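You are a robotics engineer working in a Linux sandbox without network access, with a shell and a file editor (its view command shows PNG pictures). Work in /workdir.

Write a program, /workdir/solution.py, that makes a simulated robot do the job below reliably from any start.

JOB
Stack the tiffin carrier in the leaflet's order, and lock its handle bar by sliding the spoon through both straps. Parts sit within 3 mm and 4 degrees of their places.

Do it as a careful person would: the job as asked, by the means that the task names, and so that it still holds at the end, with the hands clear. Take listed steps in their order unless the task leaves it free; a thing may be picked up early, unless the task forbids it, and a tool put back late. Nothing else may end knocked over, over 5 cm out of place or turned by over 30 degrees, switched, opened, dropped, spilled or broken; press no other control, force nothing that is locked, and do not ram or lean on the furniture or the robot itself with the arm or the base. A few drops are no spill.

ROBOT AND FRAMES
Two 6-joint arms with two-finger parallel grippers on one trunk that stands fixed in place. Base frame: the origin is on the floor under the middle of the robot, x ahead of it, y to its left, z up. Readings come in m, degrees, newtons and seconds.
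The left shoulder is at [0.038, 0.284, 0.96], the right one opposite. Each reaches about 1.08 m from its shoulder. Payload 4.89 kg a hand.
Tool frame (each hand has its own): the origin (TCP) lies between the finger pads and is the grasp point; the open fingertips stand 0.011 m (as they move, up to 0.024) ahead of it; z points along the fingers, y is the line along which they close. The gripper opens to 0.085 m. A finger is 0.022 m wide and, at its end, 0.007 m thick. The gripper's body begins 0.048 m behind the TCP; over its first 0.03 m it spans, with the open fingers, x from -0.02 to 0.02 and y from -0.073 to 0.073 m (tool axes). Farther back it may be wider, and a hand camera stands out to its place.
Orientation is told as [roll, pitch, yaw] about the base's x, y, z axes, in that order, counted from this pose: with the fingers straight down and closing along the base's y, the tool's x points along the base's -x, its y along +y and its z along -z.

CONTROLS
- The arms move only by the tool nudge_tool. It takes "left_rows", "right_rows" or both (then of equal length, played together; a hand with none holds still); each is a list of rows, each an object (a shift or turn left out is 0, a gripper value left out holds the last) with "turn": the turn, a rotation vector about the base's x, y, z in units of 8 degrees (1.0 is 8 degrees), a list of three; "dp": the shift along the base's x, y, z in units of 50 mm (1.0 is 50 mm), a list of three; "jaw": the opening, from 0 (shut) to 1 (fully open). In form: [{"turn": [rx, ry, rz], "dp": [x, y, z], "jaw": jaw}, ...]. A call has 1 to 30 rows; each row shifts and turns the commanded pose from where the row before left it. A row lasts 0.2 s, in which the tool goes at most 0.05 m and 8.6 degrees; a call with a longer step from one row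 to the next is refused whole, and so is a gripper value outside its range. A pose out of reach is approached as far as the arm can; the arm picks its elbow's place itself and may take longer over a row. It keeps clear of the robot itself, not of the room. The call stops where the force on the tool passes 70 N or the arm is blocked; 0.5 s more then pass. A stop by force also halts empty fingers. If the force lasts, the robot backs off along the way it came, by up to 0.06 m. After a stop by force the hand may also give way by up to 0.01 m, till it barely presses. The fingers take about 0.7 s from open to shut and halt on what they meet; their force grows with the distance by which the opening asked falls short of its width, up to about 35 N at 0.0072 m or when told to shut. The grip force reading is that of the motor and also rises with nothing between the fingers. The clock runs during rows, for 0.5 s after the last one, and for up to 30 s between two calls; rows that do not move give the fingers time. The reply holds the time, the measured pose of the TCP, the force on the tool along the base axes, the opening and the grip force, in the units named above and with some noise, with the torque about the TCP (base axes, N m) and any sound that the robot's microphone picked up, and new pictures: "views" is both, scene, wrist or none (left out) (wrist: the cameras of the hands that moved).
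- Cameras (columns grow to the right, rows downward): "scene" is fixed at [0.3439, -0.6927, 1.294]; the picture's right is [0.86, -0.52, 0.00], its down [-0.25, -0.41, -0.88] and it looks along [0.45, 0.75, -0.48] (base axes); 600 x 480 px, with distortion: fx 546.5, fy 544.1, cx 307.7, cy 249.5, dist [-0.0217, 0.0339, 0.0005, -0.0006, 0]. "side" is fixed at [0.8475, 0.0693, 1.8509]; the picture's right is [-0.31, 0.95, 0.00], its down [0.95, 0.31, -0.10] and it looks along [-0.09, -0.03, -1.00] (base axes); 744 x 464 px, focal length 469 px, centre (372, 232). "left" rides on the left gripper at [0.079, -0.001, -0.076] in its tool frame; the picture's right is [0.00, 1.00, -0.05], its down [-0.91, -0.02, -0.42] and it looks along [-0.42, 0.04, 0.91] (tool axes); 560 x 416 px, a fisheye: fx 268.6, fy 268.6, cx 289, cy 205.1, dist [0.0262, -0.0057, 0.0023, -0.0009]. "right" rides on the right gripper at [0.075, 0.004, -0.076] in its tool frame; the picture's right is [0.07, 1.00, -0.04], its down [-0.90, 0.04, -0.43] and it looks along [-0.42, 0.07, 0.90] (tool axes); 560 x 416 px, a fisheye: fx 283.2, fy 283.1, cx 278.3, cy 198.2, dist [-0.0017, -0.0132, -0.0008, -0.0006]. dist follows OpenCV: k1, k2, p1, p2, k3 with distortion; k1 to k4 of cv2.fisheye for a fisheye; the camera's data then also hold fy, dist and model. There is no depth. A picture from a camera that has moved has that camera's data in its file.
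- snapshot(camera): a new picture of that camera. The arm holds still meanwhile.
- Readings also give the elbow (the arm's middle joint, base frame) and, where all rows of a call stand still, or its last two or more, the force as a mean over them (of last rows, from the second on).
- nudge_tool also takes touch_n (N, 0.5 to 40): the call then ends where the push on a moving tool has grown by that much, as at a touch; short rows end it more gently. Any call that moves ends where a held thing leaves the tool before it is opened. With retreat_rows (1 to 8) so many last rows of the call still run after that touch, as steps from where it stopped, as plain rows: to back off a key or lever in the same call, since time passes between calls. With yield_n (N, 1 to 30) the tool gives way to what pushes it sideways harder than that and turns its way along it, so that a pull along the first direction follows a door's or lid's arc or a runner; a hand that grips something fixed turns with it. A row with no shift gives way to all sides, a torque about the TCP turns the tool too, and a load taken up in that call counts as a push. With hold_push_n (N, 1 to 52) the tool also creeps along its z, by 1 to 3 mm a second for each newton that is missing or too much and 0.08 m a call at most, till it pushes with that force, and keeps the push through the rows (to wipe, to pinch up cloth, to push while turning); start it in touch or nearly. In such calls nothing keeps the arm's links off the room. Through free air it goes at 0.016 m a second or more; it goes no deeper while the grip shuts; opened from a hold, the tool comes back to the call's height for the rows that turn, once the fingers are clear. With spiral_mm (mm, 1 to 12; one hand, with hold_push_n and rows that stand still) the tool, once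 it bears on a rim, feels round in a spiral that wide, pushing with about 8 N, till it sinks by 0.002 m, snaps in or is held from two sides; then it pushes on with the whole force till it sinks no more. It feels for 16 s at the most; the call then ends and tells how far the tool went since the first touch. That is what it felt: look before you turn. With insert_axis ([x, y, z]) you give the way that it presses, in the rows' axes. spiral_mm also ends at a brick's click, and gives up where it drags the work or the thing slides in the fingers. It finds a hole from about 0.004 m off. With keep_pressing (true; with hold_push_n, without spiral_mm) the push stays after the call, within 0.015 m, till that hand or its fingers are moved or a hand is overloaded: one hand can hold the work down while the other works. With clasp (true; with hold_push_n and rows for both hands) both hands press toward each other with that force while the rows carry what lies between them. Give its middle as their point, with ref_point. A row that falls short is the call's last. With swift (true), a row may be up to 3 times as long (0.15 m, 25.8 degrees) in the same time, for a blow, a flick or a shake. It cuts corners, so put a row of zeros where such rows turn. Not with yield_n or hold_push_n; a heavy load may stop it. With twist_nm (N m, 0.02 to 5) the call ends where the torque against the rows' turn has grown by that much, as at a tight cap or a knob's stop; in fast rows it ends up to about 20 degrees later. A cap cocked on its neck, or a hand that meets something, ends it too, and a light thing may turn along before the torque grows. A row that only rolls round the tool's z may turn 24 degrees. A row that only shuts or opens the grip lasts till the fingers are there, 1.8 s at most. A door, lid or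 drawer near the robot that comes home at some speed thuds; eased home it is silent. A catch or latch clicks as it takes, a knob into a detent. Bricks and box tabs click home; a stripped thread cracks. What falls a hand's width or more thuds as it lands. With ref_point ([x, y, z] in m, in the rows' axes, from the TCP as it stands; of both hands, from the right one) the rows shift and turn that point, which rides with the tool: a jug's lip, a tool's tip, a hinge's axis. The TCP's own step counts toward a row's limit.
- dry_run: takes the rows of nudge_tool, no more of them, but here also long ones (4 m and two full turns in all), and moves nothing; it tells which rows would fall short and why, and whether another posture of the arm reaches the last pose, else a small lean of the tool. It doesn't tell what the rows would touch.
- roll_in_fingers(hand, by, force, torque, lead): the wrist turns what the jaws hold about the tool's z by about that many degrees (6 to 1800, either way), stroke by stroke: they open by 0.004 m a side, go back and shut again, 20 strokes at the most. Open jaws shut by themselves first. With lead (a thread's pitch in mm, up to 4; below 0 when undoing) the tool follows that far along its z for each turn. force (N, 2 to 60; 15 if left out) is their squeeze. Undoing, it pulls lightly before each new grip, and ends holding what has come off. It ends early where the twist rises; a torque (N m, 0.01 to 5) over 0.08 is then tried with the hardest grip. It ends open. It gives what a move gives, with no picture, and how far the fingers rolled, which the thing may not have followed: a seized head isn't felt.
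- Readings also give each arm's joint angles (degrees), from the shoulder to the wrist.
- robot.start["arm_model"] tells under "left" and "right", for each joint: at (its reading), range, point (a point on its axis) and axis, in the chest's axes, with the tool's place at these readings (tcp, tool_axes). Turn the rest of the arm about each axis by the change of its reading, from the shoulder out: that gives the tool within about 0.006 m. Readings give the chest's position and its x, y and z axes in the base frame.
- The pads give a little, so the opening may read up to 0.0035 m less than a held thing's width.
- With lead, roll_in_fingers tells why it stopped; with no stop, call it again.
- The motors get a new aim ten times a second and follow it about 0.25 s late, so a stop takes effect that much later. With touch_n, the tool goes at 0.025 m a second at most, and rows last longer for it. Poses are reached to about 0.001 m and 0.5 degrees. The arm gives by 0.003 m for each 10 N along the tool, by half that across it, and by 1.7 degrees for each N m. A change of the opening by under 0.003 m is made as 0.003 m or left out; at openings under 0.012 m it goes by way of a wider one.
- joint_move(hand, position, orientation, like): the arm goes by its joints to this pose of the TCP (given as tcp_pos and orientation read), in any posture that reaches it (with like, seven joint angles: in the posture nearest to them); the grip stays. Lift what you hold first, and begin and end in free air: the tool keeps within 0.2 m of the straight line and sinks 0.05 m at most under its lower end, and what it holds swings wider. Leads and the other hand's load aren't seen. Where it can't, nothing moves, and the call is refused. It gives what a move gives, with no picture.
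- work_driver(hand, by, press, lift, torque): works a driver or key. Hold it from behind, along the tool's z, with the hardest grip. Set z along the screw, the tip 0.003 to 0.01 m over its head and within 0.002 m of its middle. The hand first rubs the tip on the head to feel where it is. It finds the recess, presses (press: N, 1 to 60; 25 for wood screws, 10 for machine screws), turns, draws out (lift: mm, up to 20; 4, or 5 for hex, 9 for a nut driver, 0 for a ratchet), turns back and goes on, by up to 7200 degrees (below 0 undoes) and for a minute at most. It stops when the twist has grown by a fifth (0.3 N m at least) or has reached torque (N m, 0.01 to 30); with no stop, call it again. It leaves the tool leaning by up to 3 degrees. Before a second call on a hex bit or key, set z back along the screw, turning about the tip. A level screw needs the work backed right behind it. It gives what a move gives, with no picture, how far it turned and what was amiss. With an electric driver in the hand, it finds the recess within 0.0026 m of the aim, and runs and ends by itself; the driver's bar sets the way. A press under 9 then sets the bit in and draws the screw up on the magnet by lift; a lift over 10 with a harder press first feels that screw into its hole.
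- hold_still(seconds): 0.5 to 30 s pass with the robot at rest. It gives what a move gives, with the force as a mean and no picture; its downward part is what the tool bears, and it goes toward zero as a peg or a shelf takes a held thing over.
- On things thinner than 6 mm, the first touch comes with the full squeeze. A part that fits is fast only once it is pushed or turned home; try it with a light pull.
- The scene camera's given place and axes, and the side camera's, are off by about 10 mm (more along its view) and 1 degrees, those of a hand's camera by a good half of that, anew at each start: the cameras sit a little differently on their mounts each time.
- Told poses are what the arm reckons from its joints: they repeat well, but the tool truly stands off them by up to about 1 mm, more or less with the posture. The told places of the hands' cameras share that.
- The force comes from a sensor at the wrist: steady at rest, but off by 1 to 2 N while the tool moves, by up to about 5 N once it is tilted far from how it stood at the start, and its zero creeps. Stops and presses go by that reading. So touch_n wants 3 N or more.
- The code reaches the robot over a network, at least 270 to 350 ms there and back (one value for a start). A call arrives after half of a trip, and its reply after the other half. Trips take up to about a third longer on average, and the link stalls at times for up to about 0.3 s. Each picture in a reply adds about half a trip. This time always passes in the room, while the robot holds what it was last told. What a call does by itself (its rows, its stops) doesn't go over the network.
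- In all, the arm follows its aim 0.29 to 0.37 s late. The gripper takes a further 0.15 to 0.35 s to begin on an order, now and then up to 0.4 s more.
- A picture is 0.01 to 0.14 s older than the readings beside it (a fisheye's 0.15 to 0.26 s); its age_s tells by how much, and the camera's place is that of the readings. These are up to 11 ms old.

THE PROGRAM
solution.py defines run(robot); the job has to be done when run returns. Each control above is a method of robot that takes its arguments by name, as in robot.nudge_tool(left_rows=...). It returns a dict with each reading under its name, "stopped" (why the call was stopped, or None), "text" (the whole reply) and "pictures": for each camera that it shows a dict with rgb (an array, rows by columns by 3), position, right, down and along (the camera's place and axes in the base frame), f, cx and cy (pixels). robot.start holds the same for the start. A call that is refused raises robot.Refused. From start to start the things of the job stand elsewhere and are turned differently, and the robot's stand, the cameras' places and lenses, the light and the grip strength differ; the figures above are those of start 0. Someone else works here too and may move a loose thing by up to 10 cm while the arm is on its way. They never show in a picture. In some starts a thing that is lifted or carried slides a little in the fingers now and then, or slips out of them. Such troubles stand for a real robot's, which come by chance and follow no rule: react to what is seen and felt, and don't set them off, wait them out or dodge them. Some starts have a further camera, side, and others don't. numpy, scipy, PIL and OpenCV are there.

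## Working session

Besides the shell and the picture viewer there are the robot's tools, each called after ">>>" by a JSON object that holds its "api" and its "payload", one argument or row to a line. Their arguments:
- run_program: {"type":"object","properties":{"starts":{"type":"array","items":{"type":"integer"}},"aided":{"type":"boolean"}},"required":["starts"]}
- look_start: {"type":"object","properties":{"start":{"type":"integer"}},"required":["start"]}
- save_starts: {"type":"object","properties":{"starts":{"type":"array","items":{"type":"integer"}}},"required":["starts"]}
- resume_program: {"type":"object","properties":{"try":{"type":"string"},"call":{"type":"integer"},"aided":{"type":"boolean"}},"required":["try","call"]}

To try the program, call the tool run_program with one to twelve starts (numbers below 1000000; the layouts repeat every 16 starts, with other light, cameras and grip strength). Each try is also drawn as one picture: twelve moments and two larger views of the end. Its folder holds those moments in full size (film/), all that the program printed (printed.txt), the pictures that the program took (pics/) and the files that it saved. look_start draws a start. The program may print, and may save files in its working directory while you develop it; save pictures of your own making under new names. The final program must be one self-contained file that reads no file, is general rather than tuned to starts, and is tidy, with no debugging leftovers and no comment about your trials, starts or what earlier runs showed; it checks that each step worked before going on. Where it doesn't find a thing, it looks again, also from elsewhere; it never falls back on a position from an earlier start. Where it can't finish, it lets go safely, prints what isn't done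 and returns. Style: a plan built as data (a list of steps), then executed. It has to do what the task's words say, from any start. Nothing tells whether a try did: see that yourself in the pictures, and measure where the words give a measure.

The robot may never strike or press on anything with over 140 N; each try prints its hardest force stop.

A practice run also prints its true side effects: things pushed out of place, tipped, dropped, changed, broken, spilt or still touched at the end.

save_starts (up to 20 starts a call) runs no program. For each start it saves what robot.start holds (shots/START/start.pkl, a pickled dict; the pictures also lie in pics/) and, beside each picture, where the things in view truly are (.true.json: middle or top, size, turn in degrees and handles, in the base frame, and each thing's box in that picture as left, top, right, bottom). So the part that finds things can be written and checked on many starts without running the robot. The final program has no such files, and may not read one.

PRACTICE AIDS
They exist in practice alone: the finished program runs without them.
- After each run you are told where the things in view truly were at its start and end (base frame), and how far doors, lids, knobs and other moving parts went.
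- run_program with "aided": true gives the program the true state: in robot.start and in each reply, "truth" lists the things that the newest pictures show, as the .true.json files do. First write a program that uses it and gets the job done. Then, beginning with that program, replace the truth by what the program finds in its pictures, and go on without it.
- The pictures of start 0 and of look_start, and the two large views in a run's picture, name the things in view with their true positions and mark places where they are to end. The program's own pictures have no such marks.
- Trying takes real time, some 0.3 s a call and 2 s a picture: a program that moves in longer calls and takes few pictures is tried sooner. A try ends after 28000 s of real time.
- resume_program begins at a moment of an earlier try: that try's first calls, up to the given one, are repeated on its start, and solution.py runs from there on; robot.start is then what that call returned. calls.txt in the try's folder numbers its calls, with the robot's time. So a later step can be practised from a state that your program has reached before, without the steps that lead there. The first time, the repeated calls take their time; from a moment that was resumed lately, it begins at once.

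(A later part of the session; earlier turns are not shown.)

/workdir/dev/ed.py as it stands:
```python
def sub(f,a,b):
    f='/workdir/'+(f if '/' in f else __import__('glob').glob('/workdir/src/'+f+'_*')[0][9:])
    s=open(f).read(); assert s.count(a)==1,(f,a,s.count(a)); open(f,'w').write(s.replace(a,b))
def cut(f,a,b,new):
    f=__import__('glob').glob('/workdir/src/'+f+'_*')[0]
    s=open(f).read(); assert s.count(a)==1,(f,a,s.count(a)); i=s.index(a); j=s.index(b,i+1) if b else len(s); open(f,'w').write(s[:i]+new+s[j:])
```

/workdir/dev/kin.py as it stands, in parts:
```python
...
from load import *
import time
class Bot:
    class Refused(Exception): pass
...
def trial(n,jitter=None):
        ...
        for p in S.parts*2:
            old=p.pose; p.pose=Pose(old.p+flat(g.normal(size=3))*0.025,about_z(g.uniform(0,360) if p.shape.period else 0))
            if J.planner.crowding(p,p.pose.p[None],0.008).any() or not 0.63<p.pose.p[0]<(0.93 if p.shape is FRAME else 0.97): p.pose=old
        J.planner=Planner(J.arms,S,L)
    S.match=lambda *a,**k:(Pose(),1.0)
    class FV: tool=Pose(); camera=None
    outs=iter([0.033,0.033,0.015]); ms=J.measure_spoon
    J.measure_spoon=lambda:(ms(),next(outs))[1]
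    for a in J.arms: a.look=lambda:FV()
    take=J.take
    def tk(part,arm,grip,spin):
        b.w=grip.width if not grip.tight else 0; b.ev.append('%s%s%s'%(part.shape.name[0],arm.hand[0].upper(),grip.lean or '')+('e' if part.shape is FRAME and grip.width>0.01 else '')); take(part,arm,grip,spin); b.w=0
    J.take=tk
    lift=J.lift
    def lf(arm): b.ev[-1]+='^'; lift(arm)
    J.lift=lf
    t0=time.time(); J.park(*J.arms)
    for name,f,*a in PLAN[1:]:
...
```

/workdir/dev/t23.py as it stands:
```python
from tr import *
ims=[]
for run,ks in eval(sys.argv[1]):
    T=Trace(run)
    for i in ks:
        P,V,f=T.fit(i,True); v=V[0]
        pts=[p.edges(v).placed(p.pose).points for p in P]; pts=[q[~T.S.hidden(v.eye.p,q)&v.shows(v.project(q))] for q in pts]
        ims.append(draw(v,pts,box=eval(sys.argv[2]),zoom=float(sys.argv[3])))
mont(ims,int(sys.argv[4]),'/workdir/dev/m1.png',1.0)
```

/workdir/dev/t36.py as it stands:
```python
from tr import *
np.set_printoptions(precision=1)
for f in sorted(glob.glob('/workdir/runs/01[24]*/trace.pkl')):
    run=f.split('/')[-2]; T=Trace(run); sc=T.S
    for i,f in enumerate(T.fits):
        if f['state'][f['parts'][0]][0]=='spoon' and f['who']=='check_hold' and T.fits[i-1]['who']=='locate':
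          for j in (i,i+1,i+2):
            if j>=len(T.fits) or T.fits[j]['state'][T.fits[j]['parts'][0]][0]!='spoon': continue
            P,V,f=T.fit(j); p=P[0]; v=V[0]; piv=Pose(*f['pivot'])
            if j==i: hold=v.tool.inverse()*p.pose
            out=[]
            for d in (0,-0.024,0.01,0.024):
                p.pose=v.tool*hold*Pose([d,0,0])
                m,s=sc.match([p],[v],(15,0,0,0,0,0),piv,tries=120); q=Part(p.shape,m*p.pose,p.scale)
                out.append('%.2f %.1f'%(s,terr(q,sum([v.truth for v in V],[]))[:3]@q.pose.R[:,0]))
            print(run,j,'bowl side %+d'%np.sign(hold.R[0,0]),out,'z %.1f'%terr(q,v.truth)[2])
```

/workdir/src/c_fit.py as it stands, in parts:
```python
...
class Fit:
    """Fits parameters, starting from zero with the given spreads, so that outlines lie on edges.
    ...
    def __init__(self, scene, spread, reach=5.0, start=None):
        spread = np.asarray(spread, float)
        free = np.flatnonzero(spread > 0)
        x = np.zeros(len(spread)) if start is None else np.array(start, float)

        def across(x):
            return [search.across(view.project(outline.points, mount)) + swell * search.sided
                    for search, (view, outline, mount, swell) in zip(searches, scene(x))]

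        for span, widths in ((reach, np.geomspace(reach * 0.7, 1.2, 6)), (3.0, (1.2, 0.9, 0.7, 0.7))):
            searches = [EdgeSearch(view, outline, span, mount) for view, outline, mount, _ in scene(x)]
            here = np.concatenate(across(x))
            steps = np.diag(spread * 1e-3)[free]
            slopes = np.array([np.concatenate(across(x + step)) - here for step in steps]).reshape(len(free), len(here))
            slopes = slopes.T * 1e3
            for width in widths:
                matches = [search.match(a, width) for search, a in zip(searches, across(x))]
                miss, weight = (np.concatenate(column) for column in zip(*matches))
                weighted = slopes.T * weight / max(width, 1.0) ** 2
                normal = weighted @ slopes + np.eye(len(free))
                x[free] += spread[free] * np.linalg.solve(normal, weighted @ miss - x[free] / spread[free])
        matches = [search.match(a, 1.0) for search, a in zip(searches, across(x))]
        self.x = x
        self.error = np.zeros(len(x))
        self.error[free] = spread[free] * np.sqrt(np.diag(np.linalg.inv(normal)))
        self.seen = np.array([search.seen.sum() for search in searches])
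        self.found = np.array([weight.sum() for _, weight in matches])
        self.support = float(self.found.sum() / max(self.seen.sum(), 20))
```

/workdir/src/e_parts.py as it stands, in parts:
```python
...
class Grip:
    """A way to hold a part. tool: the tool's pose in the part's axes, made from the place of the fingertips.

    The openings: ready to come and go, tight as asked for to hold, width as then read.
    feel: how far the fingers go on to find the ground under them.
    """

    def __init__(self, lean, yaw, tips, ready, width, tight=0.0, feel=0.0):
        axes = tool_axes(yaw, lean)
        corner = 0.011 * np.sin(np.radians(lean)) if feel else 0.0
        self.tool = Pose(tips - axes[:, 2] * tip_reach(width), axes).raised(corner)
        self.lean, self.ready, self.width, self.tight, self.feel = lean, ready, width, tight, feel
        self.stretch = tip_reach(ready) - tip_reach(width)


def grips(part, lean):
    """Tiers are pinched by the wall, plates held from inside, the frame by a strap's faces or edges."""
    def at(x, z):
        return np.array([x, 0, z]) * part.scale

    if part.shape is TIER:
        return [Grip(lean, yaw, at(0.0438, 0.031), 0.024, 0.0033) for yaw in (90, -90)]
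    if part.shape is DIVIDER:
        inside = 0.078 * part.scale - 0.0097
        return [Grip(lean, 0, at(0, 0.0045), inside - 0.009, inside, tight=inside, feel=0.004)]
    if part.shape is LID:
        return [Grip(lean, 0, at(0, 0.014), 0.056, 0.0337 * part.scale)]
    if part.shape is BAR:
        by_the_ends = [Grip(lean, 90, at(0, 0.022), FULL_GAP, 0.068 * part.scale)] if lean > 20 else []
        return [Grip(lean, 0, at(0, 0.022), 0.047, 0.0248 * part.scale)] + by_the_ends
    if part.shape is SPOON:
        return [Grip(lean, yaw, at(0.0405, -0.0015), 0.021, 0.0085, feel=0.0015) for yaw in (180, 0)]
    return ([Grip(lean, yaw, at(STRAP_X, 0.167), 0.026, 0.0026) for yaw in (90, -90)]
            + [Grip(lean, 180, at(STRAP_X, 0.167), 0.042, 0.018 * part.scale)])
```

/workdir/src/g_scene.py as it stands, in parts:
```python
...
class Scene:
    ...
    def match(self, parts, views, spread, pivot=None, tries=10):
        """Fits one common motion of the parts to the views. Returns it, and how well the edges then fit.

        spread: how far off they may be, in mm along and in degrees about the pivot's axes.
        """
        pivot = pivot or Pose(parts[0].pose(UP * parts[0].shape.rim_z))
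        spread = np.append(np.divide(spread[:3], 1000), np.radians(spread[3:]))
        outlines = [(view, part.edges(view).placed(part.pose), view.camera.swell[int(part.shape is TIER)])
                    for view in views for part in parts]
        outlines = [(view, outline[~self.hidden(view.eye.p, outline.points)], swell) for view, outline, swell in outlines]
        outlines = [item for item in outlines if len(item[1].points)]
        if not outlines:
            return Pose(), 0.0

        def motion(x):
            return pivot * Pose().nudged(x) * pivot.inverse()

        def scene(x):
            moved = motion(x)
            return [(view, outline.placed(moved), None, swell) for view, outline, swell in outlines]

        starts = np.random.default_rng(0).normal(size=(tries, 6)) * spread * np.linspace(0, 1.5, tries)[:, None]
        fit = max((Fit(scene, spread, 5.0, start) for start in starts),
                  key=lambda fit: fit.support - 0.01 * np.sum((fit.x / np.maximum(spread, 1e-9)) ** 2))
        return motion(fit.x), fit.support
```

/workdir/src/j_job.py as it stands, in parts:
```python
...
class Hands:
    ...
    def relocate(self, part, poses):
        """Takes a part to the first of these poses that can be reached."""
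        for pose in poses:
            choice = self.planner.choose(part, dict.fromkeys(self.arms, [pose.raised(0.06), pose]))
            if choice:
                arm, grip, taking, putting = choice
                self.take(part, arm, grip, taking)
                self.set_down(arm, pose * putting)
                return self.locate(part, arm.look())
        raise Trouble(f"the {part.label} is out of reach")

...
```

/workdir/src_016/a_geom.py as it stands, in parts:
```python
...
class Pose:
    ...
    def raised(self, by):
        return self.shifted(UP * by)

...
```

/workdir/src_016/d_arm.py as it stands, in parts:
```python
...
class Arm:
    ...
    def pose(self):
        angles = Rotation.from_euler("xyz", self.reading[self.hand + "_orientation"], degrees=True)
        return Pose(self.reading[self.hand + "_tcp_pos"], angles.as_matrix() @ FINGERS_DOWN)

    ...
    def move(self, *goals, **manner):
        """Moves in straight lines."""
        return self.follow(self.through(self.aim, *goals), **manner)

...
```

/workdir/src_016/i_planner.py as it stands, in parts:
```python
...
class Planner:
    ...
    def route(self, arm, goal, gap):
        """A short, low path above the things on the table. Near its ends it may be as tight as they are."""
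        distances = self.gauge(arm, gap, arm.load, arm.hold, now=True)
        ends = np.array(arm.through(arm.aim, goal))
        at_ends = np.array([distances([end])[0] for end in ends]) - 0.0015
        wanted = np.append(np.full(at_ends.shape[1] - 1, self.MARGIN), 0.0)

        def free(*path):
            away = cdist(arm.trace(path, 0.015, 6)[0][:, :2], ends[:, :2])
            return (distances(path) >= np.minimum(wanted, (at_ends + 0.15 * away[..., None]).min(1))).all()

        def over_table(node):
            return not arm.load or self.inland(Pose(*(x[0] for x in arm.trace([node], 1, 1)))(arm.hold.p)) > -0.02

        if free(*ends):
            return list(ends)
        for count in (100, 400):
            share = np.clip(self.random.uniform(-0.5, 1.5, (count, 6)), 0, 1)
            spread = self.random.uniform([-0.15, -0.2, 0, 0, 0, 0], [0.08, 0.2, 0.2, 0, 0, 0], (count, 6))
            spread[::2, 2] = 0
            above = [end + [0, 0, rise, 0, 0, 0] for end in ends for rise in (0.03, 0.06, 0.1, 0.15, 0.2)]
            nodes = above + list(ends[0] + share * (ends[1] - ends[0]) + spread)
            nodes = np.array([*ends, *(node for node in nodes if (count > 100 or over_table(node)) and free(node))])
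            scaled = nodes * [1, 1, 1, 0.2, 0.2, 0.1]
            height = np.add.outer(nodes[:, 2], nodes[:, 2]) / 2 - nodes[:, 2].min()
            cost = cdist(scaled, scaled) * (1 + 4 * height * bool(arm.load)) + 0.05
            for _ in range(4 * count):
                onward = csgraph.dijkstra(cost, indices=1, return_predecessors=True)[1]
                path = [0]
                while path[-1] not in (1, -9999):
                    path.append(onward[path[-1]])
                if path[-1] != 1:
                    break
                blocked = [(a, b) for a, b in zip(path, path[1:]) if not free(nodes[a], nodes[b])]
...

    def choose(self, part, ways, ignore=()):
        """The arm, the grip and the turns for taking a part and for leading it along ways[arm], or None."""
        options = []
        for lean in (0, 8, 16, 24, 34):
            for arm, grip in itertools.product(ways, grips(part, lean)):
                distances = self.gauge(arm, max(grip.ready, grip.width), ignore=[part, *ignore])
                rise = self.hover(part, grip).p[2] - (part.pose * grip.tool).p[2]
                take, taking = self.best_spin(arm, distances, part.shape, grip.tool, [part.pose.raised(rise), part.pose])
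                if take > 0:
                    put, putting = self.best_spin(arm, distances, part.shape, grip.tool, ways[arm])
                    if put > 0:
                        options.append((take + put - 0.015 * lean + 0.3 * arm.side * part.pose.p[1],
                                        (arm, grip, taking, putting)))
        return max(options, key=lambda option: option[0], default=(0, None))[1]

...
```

```bash
cd /workdir/dev && python t23.py "[('014_start32',(68,)),('014_start42',(91,)),('014_start45',(1,))]" "[150,60,430,416]" 1.7 3
```

```text
(no output)
```

View /workdir/dev/m1.png

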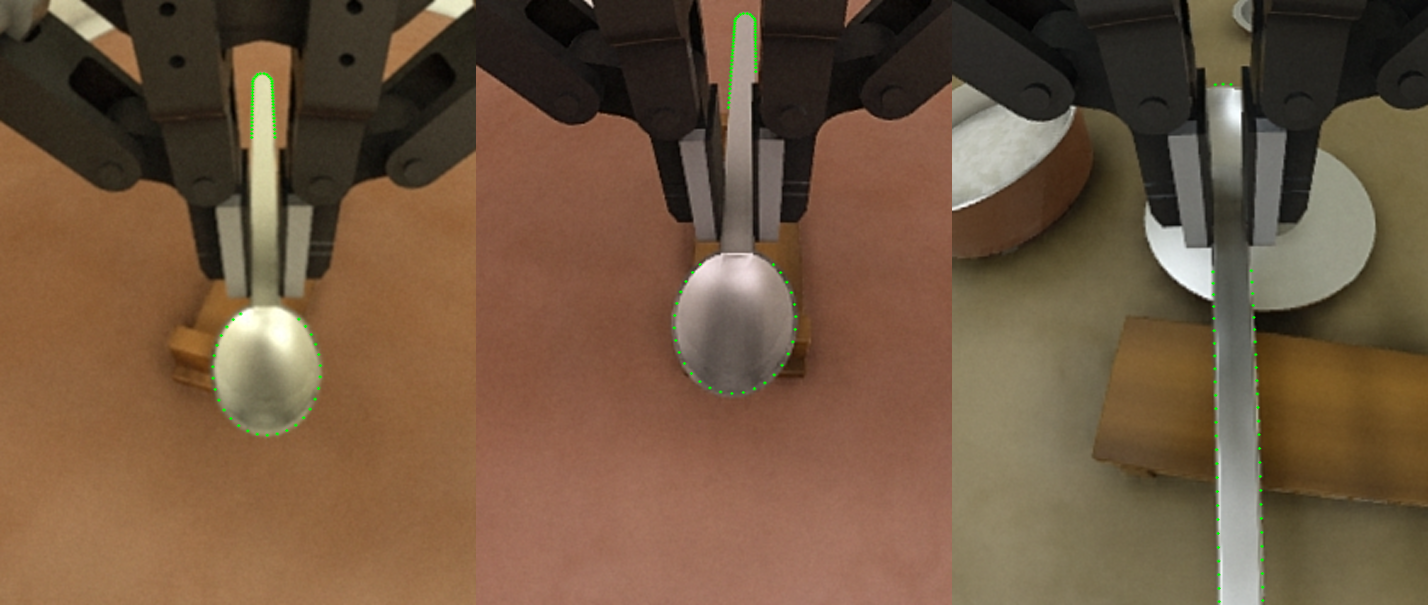

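```bash
cd /workdir/dev && python - <<'E'
from ed import *
sub('g','''        fit = max((Fit(scene, spread, 5.0, start) for start in starts),
                  key=lambda fit: fit.support - 0.01 * np.sum((fit.x / np.maximum(spread, 1e-9)) ** 2))
''','''        fits = [Fit(scene, spread, 5.0, start) for start in starts]
        seen = max(20, *(fit.seen for fit in fits))
        fit = max(fits, key=lambda fit: fit.found / seen - 0.01 * np.sum((fit.x / np.maximum(spread, 1e-9)) ** 2))
''')
cut('c','        self.x = x\n',None,'''        self.x = x
        self.seen = sum(search.seen.sum() for search in searches)
        self.found = sum(weight.sum() for _, weight in matches)
        self.support = float(self.found / max(self.seen, 20))
''')
# grips: mark those that serve only for moving a part on the table
sub('e','''    feel: how far the fingers go on to find the ground under them.
    """

    def __init__(self, lean, yaw, tips, ready, width, tight=0.0, feel=0.0):''','''    feel: how far the fingers go on to find the ground under them. blind: the camera can't check this hold.
    """

    def __init__(self, lean, yaw, tips, ready, width, tight=0.0, feel=0.0, blind=False):''')
sub('e','''        self.lean, self.ready, self.width, self.tight, self.feel = lean, ready, width, tight, feel
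''','''        self.lean, self.ready, self.width, self.tight, self.feel, self.blind = lean, ready, width, tight, feel, blind
''')
sub('e','0.021, 0.0085, feel=0.0015) for yaw','0.021, 0.0085, feel=0.0015, blind=yaw == 0) for yaw')
sub('i','def choose(self, part, ways, ignore=()):','def choose(self, part, ways, ignore=(), blind=False):')
sub('i','''itertools.product(ways, grips(part, lean)):''','''itertools.product(ways, (grip for grip in grips(part, lean) if blind or not grip.blind)):''')
sub('j','''dict.fromkeys(self.arms, [pose.raised(0.06), pose]))''','''dict.fromkeys(self.arms, [pose.raised(0.06), pose]), blind=True)''')
# low routes
sub('i','''        """A short, low path above the things on the table. Near its ends it may be as tight as they are."""''',
'''        """A short path above the things on the table, low with a load. Near its ends it may be as tight as they are."""''')
sub('i','''        if free(*ends):
            return list(ends)
''','''        if (not arm.load or np.ptp(ends[:, 2]) < 0.02) and free(*ends):
            return list(ends)
        above = [end + [0, 0, rise, 0, 0, 0] for end in ends for rise in (0.03, 0.06, 0.1, 0.15, 0.2)]
        steps = [[*place, z, *ends[1, 3:]] for place in np.linspace(*ends[:, :2], 12) for z in ends[:, 2]]
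''')
sub('i','''            above = [end + [0, 0, rise, 0, 0, 0] for end in ends for rise in (0.03, 0.06, 0.1, 0.15, 0.2)]
            nodes = above + list(ends[0] + share * (ends[1] - ends[0]) + spread)
''','''            nodes = np.vstack([above, steps, ends[0] + share * (ends[1] - ends[0]) + spread])
''')
sub('i','(1 + 4 * height * bool(arm.load))','(1 + 30 * height * bool(arm.load))')
sub('dev/kin.py',"    for a in J.arms: a.look=lambda:FV()\n","    for a in J.arms: a.look=lambda:FV(); a.lower=(lambda a:lambda g,*x,**k:0.0*a.move(g))(a)\n    route=J.planner.route\n    def rt(arm,goal,gap):\n        r=route(arm,goal,gap)\n        if arm.load and VERB: print(arm.load.label,[np.round(np.r_[x[:3]*100,np.degrees(x[5])]).astype(int).tolist() for x in r[:1]+r[1::2]])\n        return r\n    J.planner.route=rt\n")
sub('dev/kin.py',"import time\n","import time,os\nVERB=os.environ.get('V')\n")
sub('dev/t36.py',"!='spoon': continue","!='spoon' or not T.fits[j]['pivot']: continue")
E
grep -n "\.error\|\.seen\|\.found" ../src/*.py | cut -c1-120; python t36.py; V=1 python kin.py '[15,13]'
```

```text
../src/c_fit.py:102:        self.seen = view.shows(pixels)
../src/c_fit.py:105:        self.worth = worth[rows, best] * self.seen[:, None]
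../src/c_fit.py:147:        self.seen = sum(search.seen.sum() for search in searches)
../src/c_fit.py:148:        self.found = sum(weight.sum() for _, weight in matches)
../src/c_fit.py:149:        self.support = float(self.found / max(self.seen, 20))
../src/g_scene.py:211:        seen = max(20, *(fit.seen for fit in fits))
../src/g_scene.py:212:        fit = max(fits, key=lambda fit: fit.found / seen - 0.01 * np.sum((fit.x / np.maximum(sprea
014_start32 68 bowl side +1 ['0.74 -0.5', '0.74 -0.5', '0.74 -0.5', '0.74 -0.5'] z 0.1
014_start32 70 bowl side +1 ['0.76 -0.7', '0.77 -0.7', '0.76 -0.7', '0.75 -0.6'] z -0.9
014_start33 75 bowl side +1 ['0.68 -1.7', '0.67 -1.7', '0.68 -1.7', '0.67 -1.7'] z -4.8
014_start33 77 bowl side +1 ['0.69 -2.7', '0.70 -2.7', '0.70 -2.7', '0.70 -2.7'] z -4.5
014_start42 91 bowl side +1 ['0.74 -1.0', '0.73 -1.1', '0.74 -0.9', '0.74 -1.0'] z -2.6
014_start42 93 bowl side +1 ['0.66 -1.1', '0.65 -1.2', '0.66 -1.1', '0.67 -1.1'] z -3.0
014_start45 1 bowl side -1 ['0.42 6.7', '0.40 -7.1', '0.41 17.2', '0.40 20.3'] z -2.5
014_start45 74 bowl side +1 ['0.62 -2.4', '0.63 -2.4', '0.63 -2.4', '0.62 -2.4'] z -2.7
014_start45 76 bowl side +1 ['0.78 -1.6', '0.76 -1.6', '0.78 -1.7', '0.75 -1.6'] z -3.3
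tomato rice tier [[65, -3, 86, 30], [64, 1, 86, 49], [67, 0, 86, 90]]
divider plate [[89, 10, 82, -15], [89, 10, 85, -15], [85, 10, 99, -45], [80, 0, 98, -45]]
lemon rice tier [[66, -33, 86, 15], [67, 0, 89, 90], [67, 0, 86, 90]]
divider plate [[84, 24, 82, -15], [83, 11, 100, -15], [80, 0, 98, -45]]
green beans tier [[64, -16, 86, 30], [65, 0, 90, 86], [67, 0, 90, 90]]
divider plate [[86, -26, 82, 15], [83, -12, 98, 60], [80, 0, 101, 60], [80, 0, 98, 60]]
curd rice tier [[64, 6, 86, -30], [62, -3, 93, -58], [67, -1, 93, -75]]
tiffin carrier lid [[87, -39, 84, 0], [79, -25, 86, 0], [82, -11, 99, 75], [80, 0, 102, 75], [80, 0, 99, 75]]
handle bar [[72, 31, 85, -21], [67, 1, 87, -90], [72, 0, 100, -90]]
locking spoon [[77, -56, 82, 7], [77, -56, 85, 7], [76, -38, 83, 57], [80, -22, 95, 90]]
15 [0.8 0. ] fRe tR^ dL8 dL^ tR^ dL^ tR^ dR^ tL^ lR^ hL^ sR^ | 193 calls 416 s cpu 16
locking spoon [[91, -30, 82, 92], [90, -28, 83, 92], [88, -5, 83, 92]]
tomato rice tier [[75, 36, 86, 0], [71, 39, 86, -56], [62, 6, 86, -90]]
divider plate [[92, 17, 82, -15], [86, 10, 98, -15], [75, 6, 97, -45]]
lemon rice tier [[77, -7, 86, 60], [57, 3, 86, 60], [62, 6, 86, 90]]
divider plate [[95, -8, 83, 15], [81, -8, 83, 30]]
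divider plate [[81, -8, 82, 30], [81, -8, 88, 30], [79, -3, 97, 45], [75, 6, 100, 45], [75, 6, 97, 45]]
green beans tier [[70, 19, 86, -15], [68, 28, 92, -82], [62, 6, 89, -90]]
divider plate [[94, 44, 82, 0], [82, 20, 82, -60], [80, 16, 97, -60], [75, 6, 100, -60], [75, 6, 97, -60]]
curd rice tier [[79, -18, 86, 15], [63, 3, 86, 15], [61, 4, 93, 33], [62, 7, 93, 75]]
tiffin carrier lid [[92, -25, 84, 15], [83, -8, 84, 75], [81, -5, 98, 75], [75, 6, 101, 75], [75, 6, 98, 75]]
handle bar [[81, 54, 85, 17], [72, 23, 85, -90], [71, 19, 99, -90], [67, 6, 99, -90]]
locking spoon [[88, -5, 82, -88], [88, -5, 85, -88], [75, -21, 85, 57], [75, -15, 94, 90]]
13 [0.75 0.06] sR^ fLe tL^ dL^ tR^ dR16^ dR^ tL^ dL^ tR^ lR^ hL^ sR^ | 202 calls 441 s cpu 21
```

```bash
cd /workdir && ls && wc -l src/*.py && cat src/j_job.py
```

```text
dev
pics
runs
shots
solution.py
src
src_014
src_016
start0
  155 src/a_geom.py
  108 src/b_view.py
  149 src/c_fit.py
  158 src/d_arm.py
  113 src/e_parts.py
   51 src/f_chart.py
  213 src/g_scene.py
   65 src/h_leaflet.py
  138 src/i_planner.py
  531 src/j_job.py
 1681 total


# ---------------------------------------------------------------- handling

SURVEY = ((0.60, 0.36, 1.14, 0, 0), (0.78, 0.52, 1.12, -80, 0), (0.74, 0.30, 1.12, 0, -22),
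          (0.77, 0.18, 1.12, -80, 0), (0.76, 0.14, 1.12, 70, 0), (0.70, 0.12, 1.10, 0, 30))


class Hands:
    """Looking, taking, carrying and setting down."""

    def __init__(self, robot):
        self.arms = [Arm(robot, hand) for hand in HANDS]
        self.scene = Scene([arm.camera for arm in self.arms])
        self.planner = None

    def other(self, arm):
        return self.arms[self.arms.index(arm) - 1]

    def nearest(self, part):
        return min(self.arms, key=lambda arm: length(part.pose.p - arm.base))

    def travel(self, arm, goal, gap=FULL_GAP):
        if arm.load:
            arm.follow(self.planner.route(arm, goal, arm.gap), step=0.025, degrees=6)
        elif self.planner:
            arm.follow(self.planner.route(arm, goal, gap), gap=gap)
        else:
            arm.move(goal, gap=gap)

    def park(self, *arms):
        for arm in arms:
            if length(arm.aim.p - arm.rest.p) > 0.01:
                self.travel(arm, arm.rest)

    def look_from(self, arm, poses, gap=FULL_GAP):
        """A view from the first of these tool poses that has room."""
        distances = self.planner.gauge(arm, gap)
        for pose in poses:
            if distances(arm.through(pose)).min() > 0.012:
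                self.travel(arm, pose, gap)
                return arm.look()
        raise Trouble(f"the {arm.hand} arm has no room to look")

    def overview(self, round_):
        """Views of the whole table, in each round from other places. SURVEY: the camera's x, y, z, yaw and lean."""
        self.park(*self.arms)
        shift = ((0, 0, 0), (-0.03, 0.06, 0), (-0.05, -0.04, 0.02))[round_ % 3]
        views = []
        for arm in self.arms:
            for *place, yaw, lean in SURVEY:
                axes = tool_axes(yaw * arm.side, lean)
                arm.move(Pose(np.add(place, shift) * [1, arm.side, 1] - axes @ arm.camera.mount.p, axes))
                views.append(arm.look())
            self.park(arm)
        return views

    def close_views(self, arm):
        """Views of round parts from near by, with the hand turned one way and the other."""
        views = []
        for shapes, yaws in (((TIER, DIVIDER), (70, 40, 10)), ((DIVIDER, TIER), (-90, -60, -30))):
            parts = [part for shape in shapes for part in self.scene.all(shape) if part.pose.p[1] * arm.side > -0.2]
            views.append(self.look_from(arm, [
                Pose(part.pose(UP * (part.shape.height + rise)) - heading(yaw * arm.side) * 0.03, tool_axes(yaw * arm.side))
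                for rise in (0.07, 0.12, 0.22) for yaw in yaws for part in parts] + [arm.rest]))
        self.park(arm)
        return views

    def locate(self, part, view):
        """Measures a resting part again."""
        spread = (4, 4, 0.4 * (part.shape is SPOON), 0, 0, 3 * bool(part.shape.period))
        motion, support = self.scene.match([part], [view], spread)
        if support < 0.5:
            raise Trouble(f"the {part.label} is not where it was")
        part.pose = motion * part.pose

    def check_hold(self, arm, view, spread=None):
        """Measures how the load lies in the fingers."""
        part = arm.load
        tips = arm.pose * Pose(UP * (tip_reach(arm.gap) - 0.005))
        motion, support = self.scene.match([part], [view], spread or PLAY_IN_FINGERS[part.shape], tips, tries=120)
        if support < 0.4:
            raise Trouble(f"the {part.label} does not lie in the fingers as it should")
        part.pose = motion * part.pose
        arm.hold = arm.pose.inverse() * part.pose

    def take(self, part, arm, grip, spin):
        """Grips a part where it lies."""
        self.park(self.other(arm))
        part.pose = part.pose * spin
        self.travel(arm, self.planner.hover(part, grip), grip.ready)
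        self.locate(part, arm.look())
        arm.move(self.planner.hover(part, grip), step=0.01)
        arm.grip = grip
        if not -0.003 < arm.lower((part.pose * grip.tool).raised(grip.stretch), grip.feel, force=3.5) < 0.004:
            raise Trouble(f"the fingers do not find the {part.label} at its height")
        if grip.feel or abs(grip.stretch) > 0.001:
            arm.move(arm.aim.raised(0.0003 - grip.stretch), gap=grip.width)
        arm.open_to(grip.tight)
        if abs(arm.gap - grip.width) > min(0.004, 0.6 * grip.width):
            raise Trouble(f"the fingers missed the {part.label}")
        arm.load, arm.hold = part, grip.tool.inverse()

    def lift(self, arm):
        arm.move(arm.aim.raised(max(self.scene.table + 0.06 - arm.load.pose.p[2], 0.02)), step=0.01)

    def let_go(self, arm):
        """Undoes the grip and draws the fingers out upward. Where they close to let go, they lengthen and must rise."""
        grip, arm.grip, arm.load = arm.grip, None, None
        if grip.stretch > 0:
            for gap in ((grip.width + grip.ready) / 2, grip.ready):
                arm.move(arm.aim.raised(grip.stretch), gap=gap)
        arm.open_to(grip.ready)
        arm.move(arm.aim.at_height(max(arm.aim.p[2] + 0.042, self.scene.table + 0.09)), step=0.012)

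    def set_down(self, arm, pose):
        """Takes the load to a pose on the table, skimming it if the lane is free."""
        part = arm.load
        if part.pose.p[2] < self.scene.table + 0.005 and self.planner.lane_is_free(part, pose.p):
            arm.move(arm.aim.raised(0.005), step=0.003)
            arm.move((pose * arm.hold.inverse()).raised(0.005), step=0.015, degrees=5)
        else:
            self.lift(arm)
            self.travel(arm, (pose * arm.hold.inverse()).raised(0.06))
        arm.lower(pose * arm.hold.inverse(), 0.004)
        self.let_go(arm)
        part.pose = pose

    def relocate(self, part, poses):
        """Takes a part to the first of these poses that can be reached."""
        for pose in poses:
            choice = self.planner.choose(part, dict.fromkeys(self.arms, [pose.raised(0.06), pose]), blind=True)
            if choice:
                arm, grip, taking, putting = choice
                self.take(part, arm, grip, taking)
                self.set_down(arm, pose * putting)
                return self.locate(part, arm.look())
        raise Trouble(f"the {part.label} is out of reach")

    def free_poses(self, part, arm, away_from):
        """Poses for a part on free places within an arm's easy reach, the handiest first."""
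        places = self.planner.places([arm], 0.1)
        places = places[~self.planner.crowding(part, places).any(0) & (np.linalg.norm(places - away_from, axis=1) > 0.13)]
        near = sorted(places, key=lambda place: length(place - part.pose.p))[:60:4]
        near.sort(key=lambda place: not self.planner.lane_is_free(part, place))
        return [Pose(place, about_z(part.pose.yaw)).raised(part.shape.lifts[-1]) for place in near]

    def set_aside(self, part, away_from):
        self.relocate(part, self.free_poses(part, self.nearest(part), away_from))

    def empty_hands(self):
        """Sets down what the hands hold, and takes them out from between things."""
        for arm in self.arms:
            if arm.load:
                distances = self.planner.gauge(arm, arm.gap, ignore=[arm.load])
                for pose in self.free_poses(arm.load, arm, self.scene.all(FRAME)[0].pose.p):
                    ease, spin = self.planner.best_spin(arm, distances, arm.load.shape, arm.hold.inverse(),
                                                        [pose.raised(0.06), pose])
                    if ease > 0:
                        self.park(self.other(arm))
                        self.set_down(arm, pose * spin)
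                        break
                else:
                    raise Trouble(f"there is no free place for the {arm.load.label}")
            elif arm.grip:
                self.let_go(arm)


# ---------------------------------------------------------------- the job's steps

SEAT_SEARCH = (0.0, 0.0, 0.0013, -0.0013, 0.0023, -0.0023)
SLOT_SEARCH = (0.0, 0.002, -0.002, 0.0038, -0.0038)
SPOON_GATE, SPOON_PASSES = 0.17, ((0.144, 0.132), (0.045, 0.033))


class Job(Hands):
    def __init__(self, robot):
        super().__init__(robot)
        self.views, self.rounds = [], itertools.count()
        self.tiers, self.pile, self.current = [], [], None

    @property
    def frame(self):
        return self.scene.all(FRAME)[0]

    @property
    def spoon(self):
        return self.scene.all(SPOON)[0]

    def survey(self):
        """Calibrates the cameras, finds the parts and reads the leaflet."""
        self.views += self.overview(next(self.rounds))
        scene = self.scene
        scene.calibrate(self.views, scene.calibrate_roughly(self.views))
        scene.take_stock(self.views)
        leaflet = Leaflet(self.views, scene.table)
        self.tiers = leaflet.order(self.views, scene)
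        self.planner = Planner(self.arms, scene, leaflet)
        close = [view for arm in self.arms for view in self.close_views(arm)]
        scene.calibrate(self.views + close, scene.all(TIER) + scene.all(DIVIDER))

    def free_spoon(self):
        """Lays the spoon aside if it rests on another part."""
        spoon = self.scene.all(SPOON)[0]
        if self.planner.crowding(spoon, spoon.pose.p[None], 0.0).any():
            self.set_aside(spoon, self.frame.pose.p)

    def stand_frame(self):
        """Stands the frame where both arms can work above it, a strap toward each."""
        frame, planner = self.frame, self.planner
        places = planner.places(self.arms, 0.26)
        distance = np.linalg.norm(places - frame.pose.p, axis=1)
        if distance.min() > 0.008 or abs(wrap(frame.pose.yaw - 90, 180)) > 10:
            crowding = planner.crowding(frame, places)
            cost = (crowding.sum(0) + 0.1 * planner.crowding(frame, places, 0.03).sum(0) + distance
                    + 0.3 * np.array([not planner.lane_is_free(frame, place) for place in places]))
            best = cost.argmin()
            for part in itertools.compress(self.scene.parts, crowding[:, best]):
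                self.set_aside(part, places[best])
            self.relocate(frame, [Pose(places[best], about_z(90))])
        self.pile = [frame]
        self.follow_pile(self.view_pile(self.nearest(frame)))

    def shift_pile(self, motion):
        for part in self.pile:
            part.pose = motion * part.pose

    def seat(self, part):
        """Where a part belongs that comes next on the pile."""
        if part.shape is SPOON:
            return self.spoon_pose(self.spoon_arm(), SPOON_HOME)
        return self.frame.pose.raised(self.scene.scale * sum(ABOVE_LAST[each.shape] for each in [*self.pile[1:], part]))

    def is_at_pile(self, part):
        return length(flat(part.pose.p - self.frame.pose.p)) < 0.07 and part.pose.p[2] > self.pile[-1].pose.p[2]

    def view_pile(self, arm):
        self.park(self.other(arm))
        top = self.frame.pose.p + UP * (STRAP_TOP * self.scene.scale + 0.06)
        return self.look_from(arm, [Pose(top - heading(0) * back, tool_axes(0, lean))
                                    for back, lean in ((0.025, 0), (0.05, 0), (0.08, 10), (0.11, 20), (0.16, 30))])

    def follow_pile(self, view):
        """Measures where the frame stands."""
        motion, support = self.scene.match([self.frame], [view], (2.5, 2.5, 0, 0, 0, 1))
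        if support < 0.47:
            raise Trouble("the frame is not where it was")
        self.shift_pile(motion)

    def way_in(self, part):
        """Poses of a part outside the straps, above its seat and in it."""
        seat = self.seat(part)
        front = 0.085 * min(seat.R[:, 1], -seat.R[:, 1], key=lambda way: way[0])
        over_straps = self.frame.pose.raised(STRAP_TOP * self.scene.scale + 0.014)
        if part.shape is TIER:
            above = seat.at_height(max(seat.p[2] + 0.02, self.scene.table + 0.06))
            return [above.shifted(front), above, seat]
        if part.shape is BAR:
            return [over_straps.shifted(front), over_straps, seat]
        return [over_straps, seat.raised(0.014), seat]

    def fetch(self, part, ways):
        """Grips a part so that it can follow ways[arm]; if need be it is first brought nearer."""
        ignore = self.pile[1:][-1:]
        choice = self.planner.choose(part, ways, ignore)
        if not choice and not self.is_at_pile(part):
            self.set_aside(part, self.frame.pose.p)
            choice = self.planner.choose(part, ways, ignore)
        if not choice:
            raise Trouble(f"no grip brings the {part.label} to its place")
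        arm, grip, taking, putting = choice
        self.take(part, arm, grip, taking)
        return arm, putting

    def insert(self, arm, spin):
        """Leads the load into its seat. If it meets something, it goes back, is measured again and comes a little aside."""
        part, aside = arm.load, 0.0

        def tool(stage):
            return self.way_in(part)[stage] * Pose([aside, 0, 0]) * spin * arm.hold.inverse()

        def pressed_home():
            for force in SEATING_FORCES[part.shape]:
                height = arm.lower(tool(2), 0.004 + force / 1500, force, creep=0.024 if part.shape is BAR else 0.004)
                if not 0.0025 < height < 0.006:
                    break
            return height < (0.008 if part.shape is BAR else 0.003)

        self.travel(arm, tool(0))
        for aside in SEAT_SEARCH:
            view = arm.look()
            self.check_hold(arm, view)
            self.follow_pile(view)
            arm.settle(tool(0))
            if not arm.move(tool(1), step=0.005, touch=3.5):
                if part.shape is not BAR:
                    self.check_hold(arm, arm.look())
                arm.settle(tool(1))
                if pressed_home():
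                    return
                arm.move(tool(1), step=0.005)
            arm.move(tool(0), step=0.01)
        raise Trouble(f"the {part.label} does not go into its seat")

    def is_seated(self, part, arm):
        """Measures a part that lies on the pile."""
        view = self.view_pile(arm)
        self.follow_pile(view)
        seat = part.pose = self.seat(part)
        motion, support = self.scene.match([part], [view], (2, 2, 1.5, 1.5, 1.5, bool(part.shape.period)), tries=24)
        part.pose = motion * seat
        off = part.pose.p - seat.p
        if support < 0.4 or off[2] < -0.003:
            raise Trouble(f"the {part.label} is not in its seat")
        return length(flat(off)) < 0.0026 and off[2] < 0.0025 and part.pose.angle_to(seat) < 3.2

    def stack(self, shape):
        """Puts the next part of this shape on the pile."""
        loose = self.tiers if shape is TIER else sorted(
            self.scene.all(shape), key=lambda part: length(flat(part.pose.p - self.frame.pose.p)))
        part = self.current = next(part for part in loose if part not in self.pile)
        arm, tries = self.nearest(self.frame), itertools.count()
        while not (self.is_at_pile(part) and self.is_seated(part, arm)):
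            if next(tries) == 3:
                raise Trouble(f"the {part.label} does not sit straight")
            arm, spin = self.fetch(part, dict.fromkeys(self.arms, self.way_in(part)))
            self.lift(arm)
            self.check_hold(arm, arm.look())
            self.insert(arm, spin)
            self.let_go(arm)
            part.pose = self.seat(part)
        part.pose = Pose(part.pose.p, about_z(part.pose.yaw)).at_height(self.seat(part).p[2])
        self.pile.append(part)

    def spoon_arm(self):
        """The arm on the side of the spoon's bowl."""
        return self.arms[int(self.spoon.pose.R[1, 0] < 0)]

    def spoon_pose(self, arm, out, rises=(0.0, 0.0)):
        """The spoon in line with both slots, its bowl toward an arm and its middle that far from the frame's.

        rises: how far above its middle it passes the near slot and the far one.
        """
        frame = self.frame.pose
        if frame.R[1, 0] * arm.side < 0:
            frame = frame * Pose(R=about_z(180))
        slope = turn([0, (rises[1] - rises[0]) / (2 * STRAP_X), 0])
        return frame * Pose(UP * (SLOT_Z * self.scene.scale + np.mean(rises)), slope) * Pose([out * self.scene.scale, 0, 0])

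    def measure_spoon(self):
        """Looks from above how far the middle of the spoon, which lies in the straps, is from the frame's."""
        spoon, arm = self.spoon, self.spoon_arm()
        view = self.view_pile(arm)
        self.follow_pile(view)
        middle = self.spoon_pose(arm, 0.0).raised(-SPOON_PLAY)
        spoon.pose = middle * Pose([0.03, 0, 0])
        motion, support = self.scene.match([spoon], [view], (15, 1, 0, 0, 0, 0.5), middle, tries=40)
        if support < 0.55:
            raise Trouble("the spoon does not lie in the straps")
        spoon.pose = motion * spoon.pose
        return middle.inverse()(spoon.pose.p)[0] / spoon.scale

    def watch(self, helper):
        """A view from the front, set to the height of the lid and the bar, and whether these have stayed in place."""
        view = helper.look()
        motion, support = self.scene.match(self.pile[-2:], [view], (4, 0, 1, 0, 0, 0), self.frame.pose, tries=16)
        if support < 0.3:
            raise Trouble("the carrier is not where it was")
        self.shift_pile(Pose(flat(motion.p)))
        view.tool = view.tool.raised(-motion.p[2])
        return view, length(flat(motion.p)) < 0.0025

    def slide_spoon(self, arm):
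        """Slides the held spoon in while the other hand watches. A tip that pushes the carrier tries another height."""
        helper, rises = self.other(arm), np.zeros(2)

        def tool(out):
            return self.spoon_pose(arm, out, rises) * arm.hold.inverse()

        def check_length():
            self.check_hold(arm, arm.look(), (15, 0, 0, 0, 0, 0))
            if arm.grip.tool.p[0] - arm.hold.inverse().p[0] > 0.008:
                raise Trouble("too little of the spoon stands out of the fingers")

        def passes(before, after):
            arm.move(tool(before), step=0.004, touch=5.0)
            check_length()
            self.watch(helper)
            arm.settle(tool(before))
            touched = arm.move(tool(after), step=0.002, touch=5.0)
            if self.watch(helper)[1] and not touched:
                return True
            arm.move(arm.aim.shifted(tool(before).p - tool(after).p), step=0.001)
            self.watch(helper)
            return False

        for _ in range(2):
            check_length()
            self.check_hold(arm, self.watch(helper)[0])
            arm.settle(tool(SPOON_GATE))
        for slot, stops in enumerate(SPOON_PASSES):
            for rise in rises[slot] + SLOT_SEARCH:
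                rises[slot:] = rise
                if passes(*stops):
                    break
            else:
                raise Trouble("the spoon does not find the slot")

    def thread_spoon(self):
        """Takes the spoon and leaves it with its tip through both slots."""
        spoon = self.current = self.spoon
        inside, through = self.is_at_pile(spoon), SPOON_PASSES[-1][-1]
        if inside and self.measure_spoon() < through + 0.0035:
            return
        arm = self.spoon_arm() if inside else self.nearest(spoon)
        helper = self.other(arm)
        self.follow_pile(self.view_pile(arm))
        gate, target = self.spoon_pose(arm, SPOON_GATE), self.spoon_pose(arm, through)
        self.fetch(spoon, {arm: [gate, target.shifted(target.R[:, 0] * 0.005)]})
        if inside:
            arm.move(gate * arm.hold.inverse(), step=0.004)
        else:
            self.lift(arm)
            self.travel(arm, gate * arm.hold.inverse())
        yaw = target.yaw - 80 * arm.side
        axes = tool_axes(yaw, 33)
        self.travel(helper, Pose(target.p - 0.22 * heading(yaw) + 0.155 * UP - axes @ helper.camera.mount.p, axes), 0.0)
        try:
            self.slide_spoon(arm)
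        except Trouble:
            if arm.load:
                arm.move(arm.aim.shifted(flat(gate.p - spoon.pose.p)), step=0.003)
            raise
        self.let_go(arm)
        if self.measure_spoon() > through + 0.0035:
            raise Trouble("the spoon's tip is not through the far strap")

    def push_spoon_home(self):
        """Pushes on the spoon's end with shut fingers until it lies as the leaflet shows."""
        if not self.is_at_pile(self.spoon):
            self.thread_spoon()
        arm, tries = self.spoon_arm(), itertools.count()
        while abs(off := self.measure_spoon() - SPOON_HOME) > 0.0013:
            if next(tries) == 4:
                raise Trouble("the spoon does not come to its place")
            end = np.sign(off) * (SPOON_END * self.spoon.scale + 0.011)
            start, finish = (self.spoon_pose(arm, SPOON_HOME + out) * Pose([end, 0, tip_reach(0) - 0.01], tool_axes(180))
                             for out in (off + np.sign(off) * 0.006, 0))
            self.travel(arm, start.raised(0.04), 0.0)
            if arm.lower(start, 0.0) < 0.003:
                arm.settle(start)
                arm.move(finish, step=0.002, touch=3.5)
                arm.move(start, step=0.01)
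            arm.move(start.raised(0.05), step=0.01)

    def withdraw(self):
        self.park(*self.arms)

    def find_pile(self, views):
        """Looks for the pile where it stood, then wherever the views seem to show its top part."""
        top, stood = self.pile[-1], self.pile[-1].pose
        seen = self.scene.candidates(top.shape, views, [stood.p[2] - self.scene.table])
        for pose in [stood] + [part.pose for _, part in seen]:
            turned = about_z(wrap(pose.yaw - stood.yaw, 180) if top.shape.period else 0)
            motion = Pose(pose.p, turned) * Pose(-stood.p)
            self.shift_pile(motion)
            try:
                return self.follow_pile(self.view_pile(self.nearest(top)))
            except Trouble:
                self.shift_pile(motion.inverse())
        raise Trouble("the frame is not to be found")

    def recover(self):
        """Empties the hands and looks where everything is now. The part in work may have stayed on the pile."""
        if not self.planner:
            return
        self.empty_hands()
        views = self.overview(next(self.rounds))
        if self.pile:
            self.find_pile(views)
        try:
            self.scene.take_stock(views, self.pile)
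        except Trouble:
            if not self.current:
                raise
            self.scene.take_stock(views, self.pile + [self.current])
            self.current.pose = self.seat(self.current)
        else:
            if len(self.pile) == 1:
                self.stand_frame()


PLAN = [
    ("find the parts and read the leaflet", Job.survey),
    ("clear the spoon off the other parts", Job.free_spoon),
    ("stand the frame within reach", Job.stand_frame),
    ("stack the first tier", Job.stack, TIER),
    ("stack the first divider plate", Job.stack, DIVIDER),
    ("stack the second tier", Job.stack, TIER),
    ("stack the second divider plate", Job.stack, DIVIDER),
    ("stack the third tier", Job.stack, TIER),
    ("stack the third divider plate", Job.stack, DIVIDER),
    ("stack the fourth tier", Job.stack, TIER),
    ("put on the lid", Job.stack, LID),
    ("put the handle bar over the straps", Job.stack, BAR),
    ("slide the spoon through both straps", Job.thread_spoon),
    ("push the spoon home", Job.push_spoon_home),
    ("take the hands clear", Job.withdraw),
]
ATTEMPTS = 5


def run(robot):
    job = Job(robot)

    def works(name, action, *arguments):
        try:
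            action(job, *arguments)
            return True
        except (Trouble, robot.Refused) as trouble:
            print(f"Could not {name}: {trouble}.")
            return False

    for number, step in enumerate(PLAN):
        if not any((attempt == 0 or works("look everything over again", Job.recover)) and works(*step)
                   for attempt in range(ATTEMPTS)):
            works("empty the hands", Job.empty_hands)
            works(*PLAN[-1])
            print("Not done: " + "; ".join(name for name, *_ in PLAN[number:]) + ".")
            return
    print("The tiffin carrier is stacked and locked.")
```

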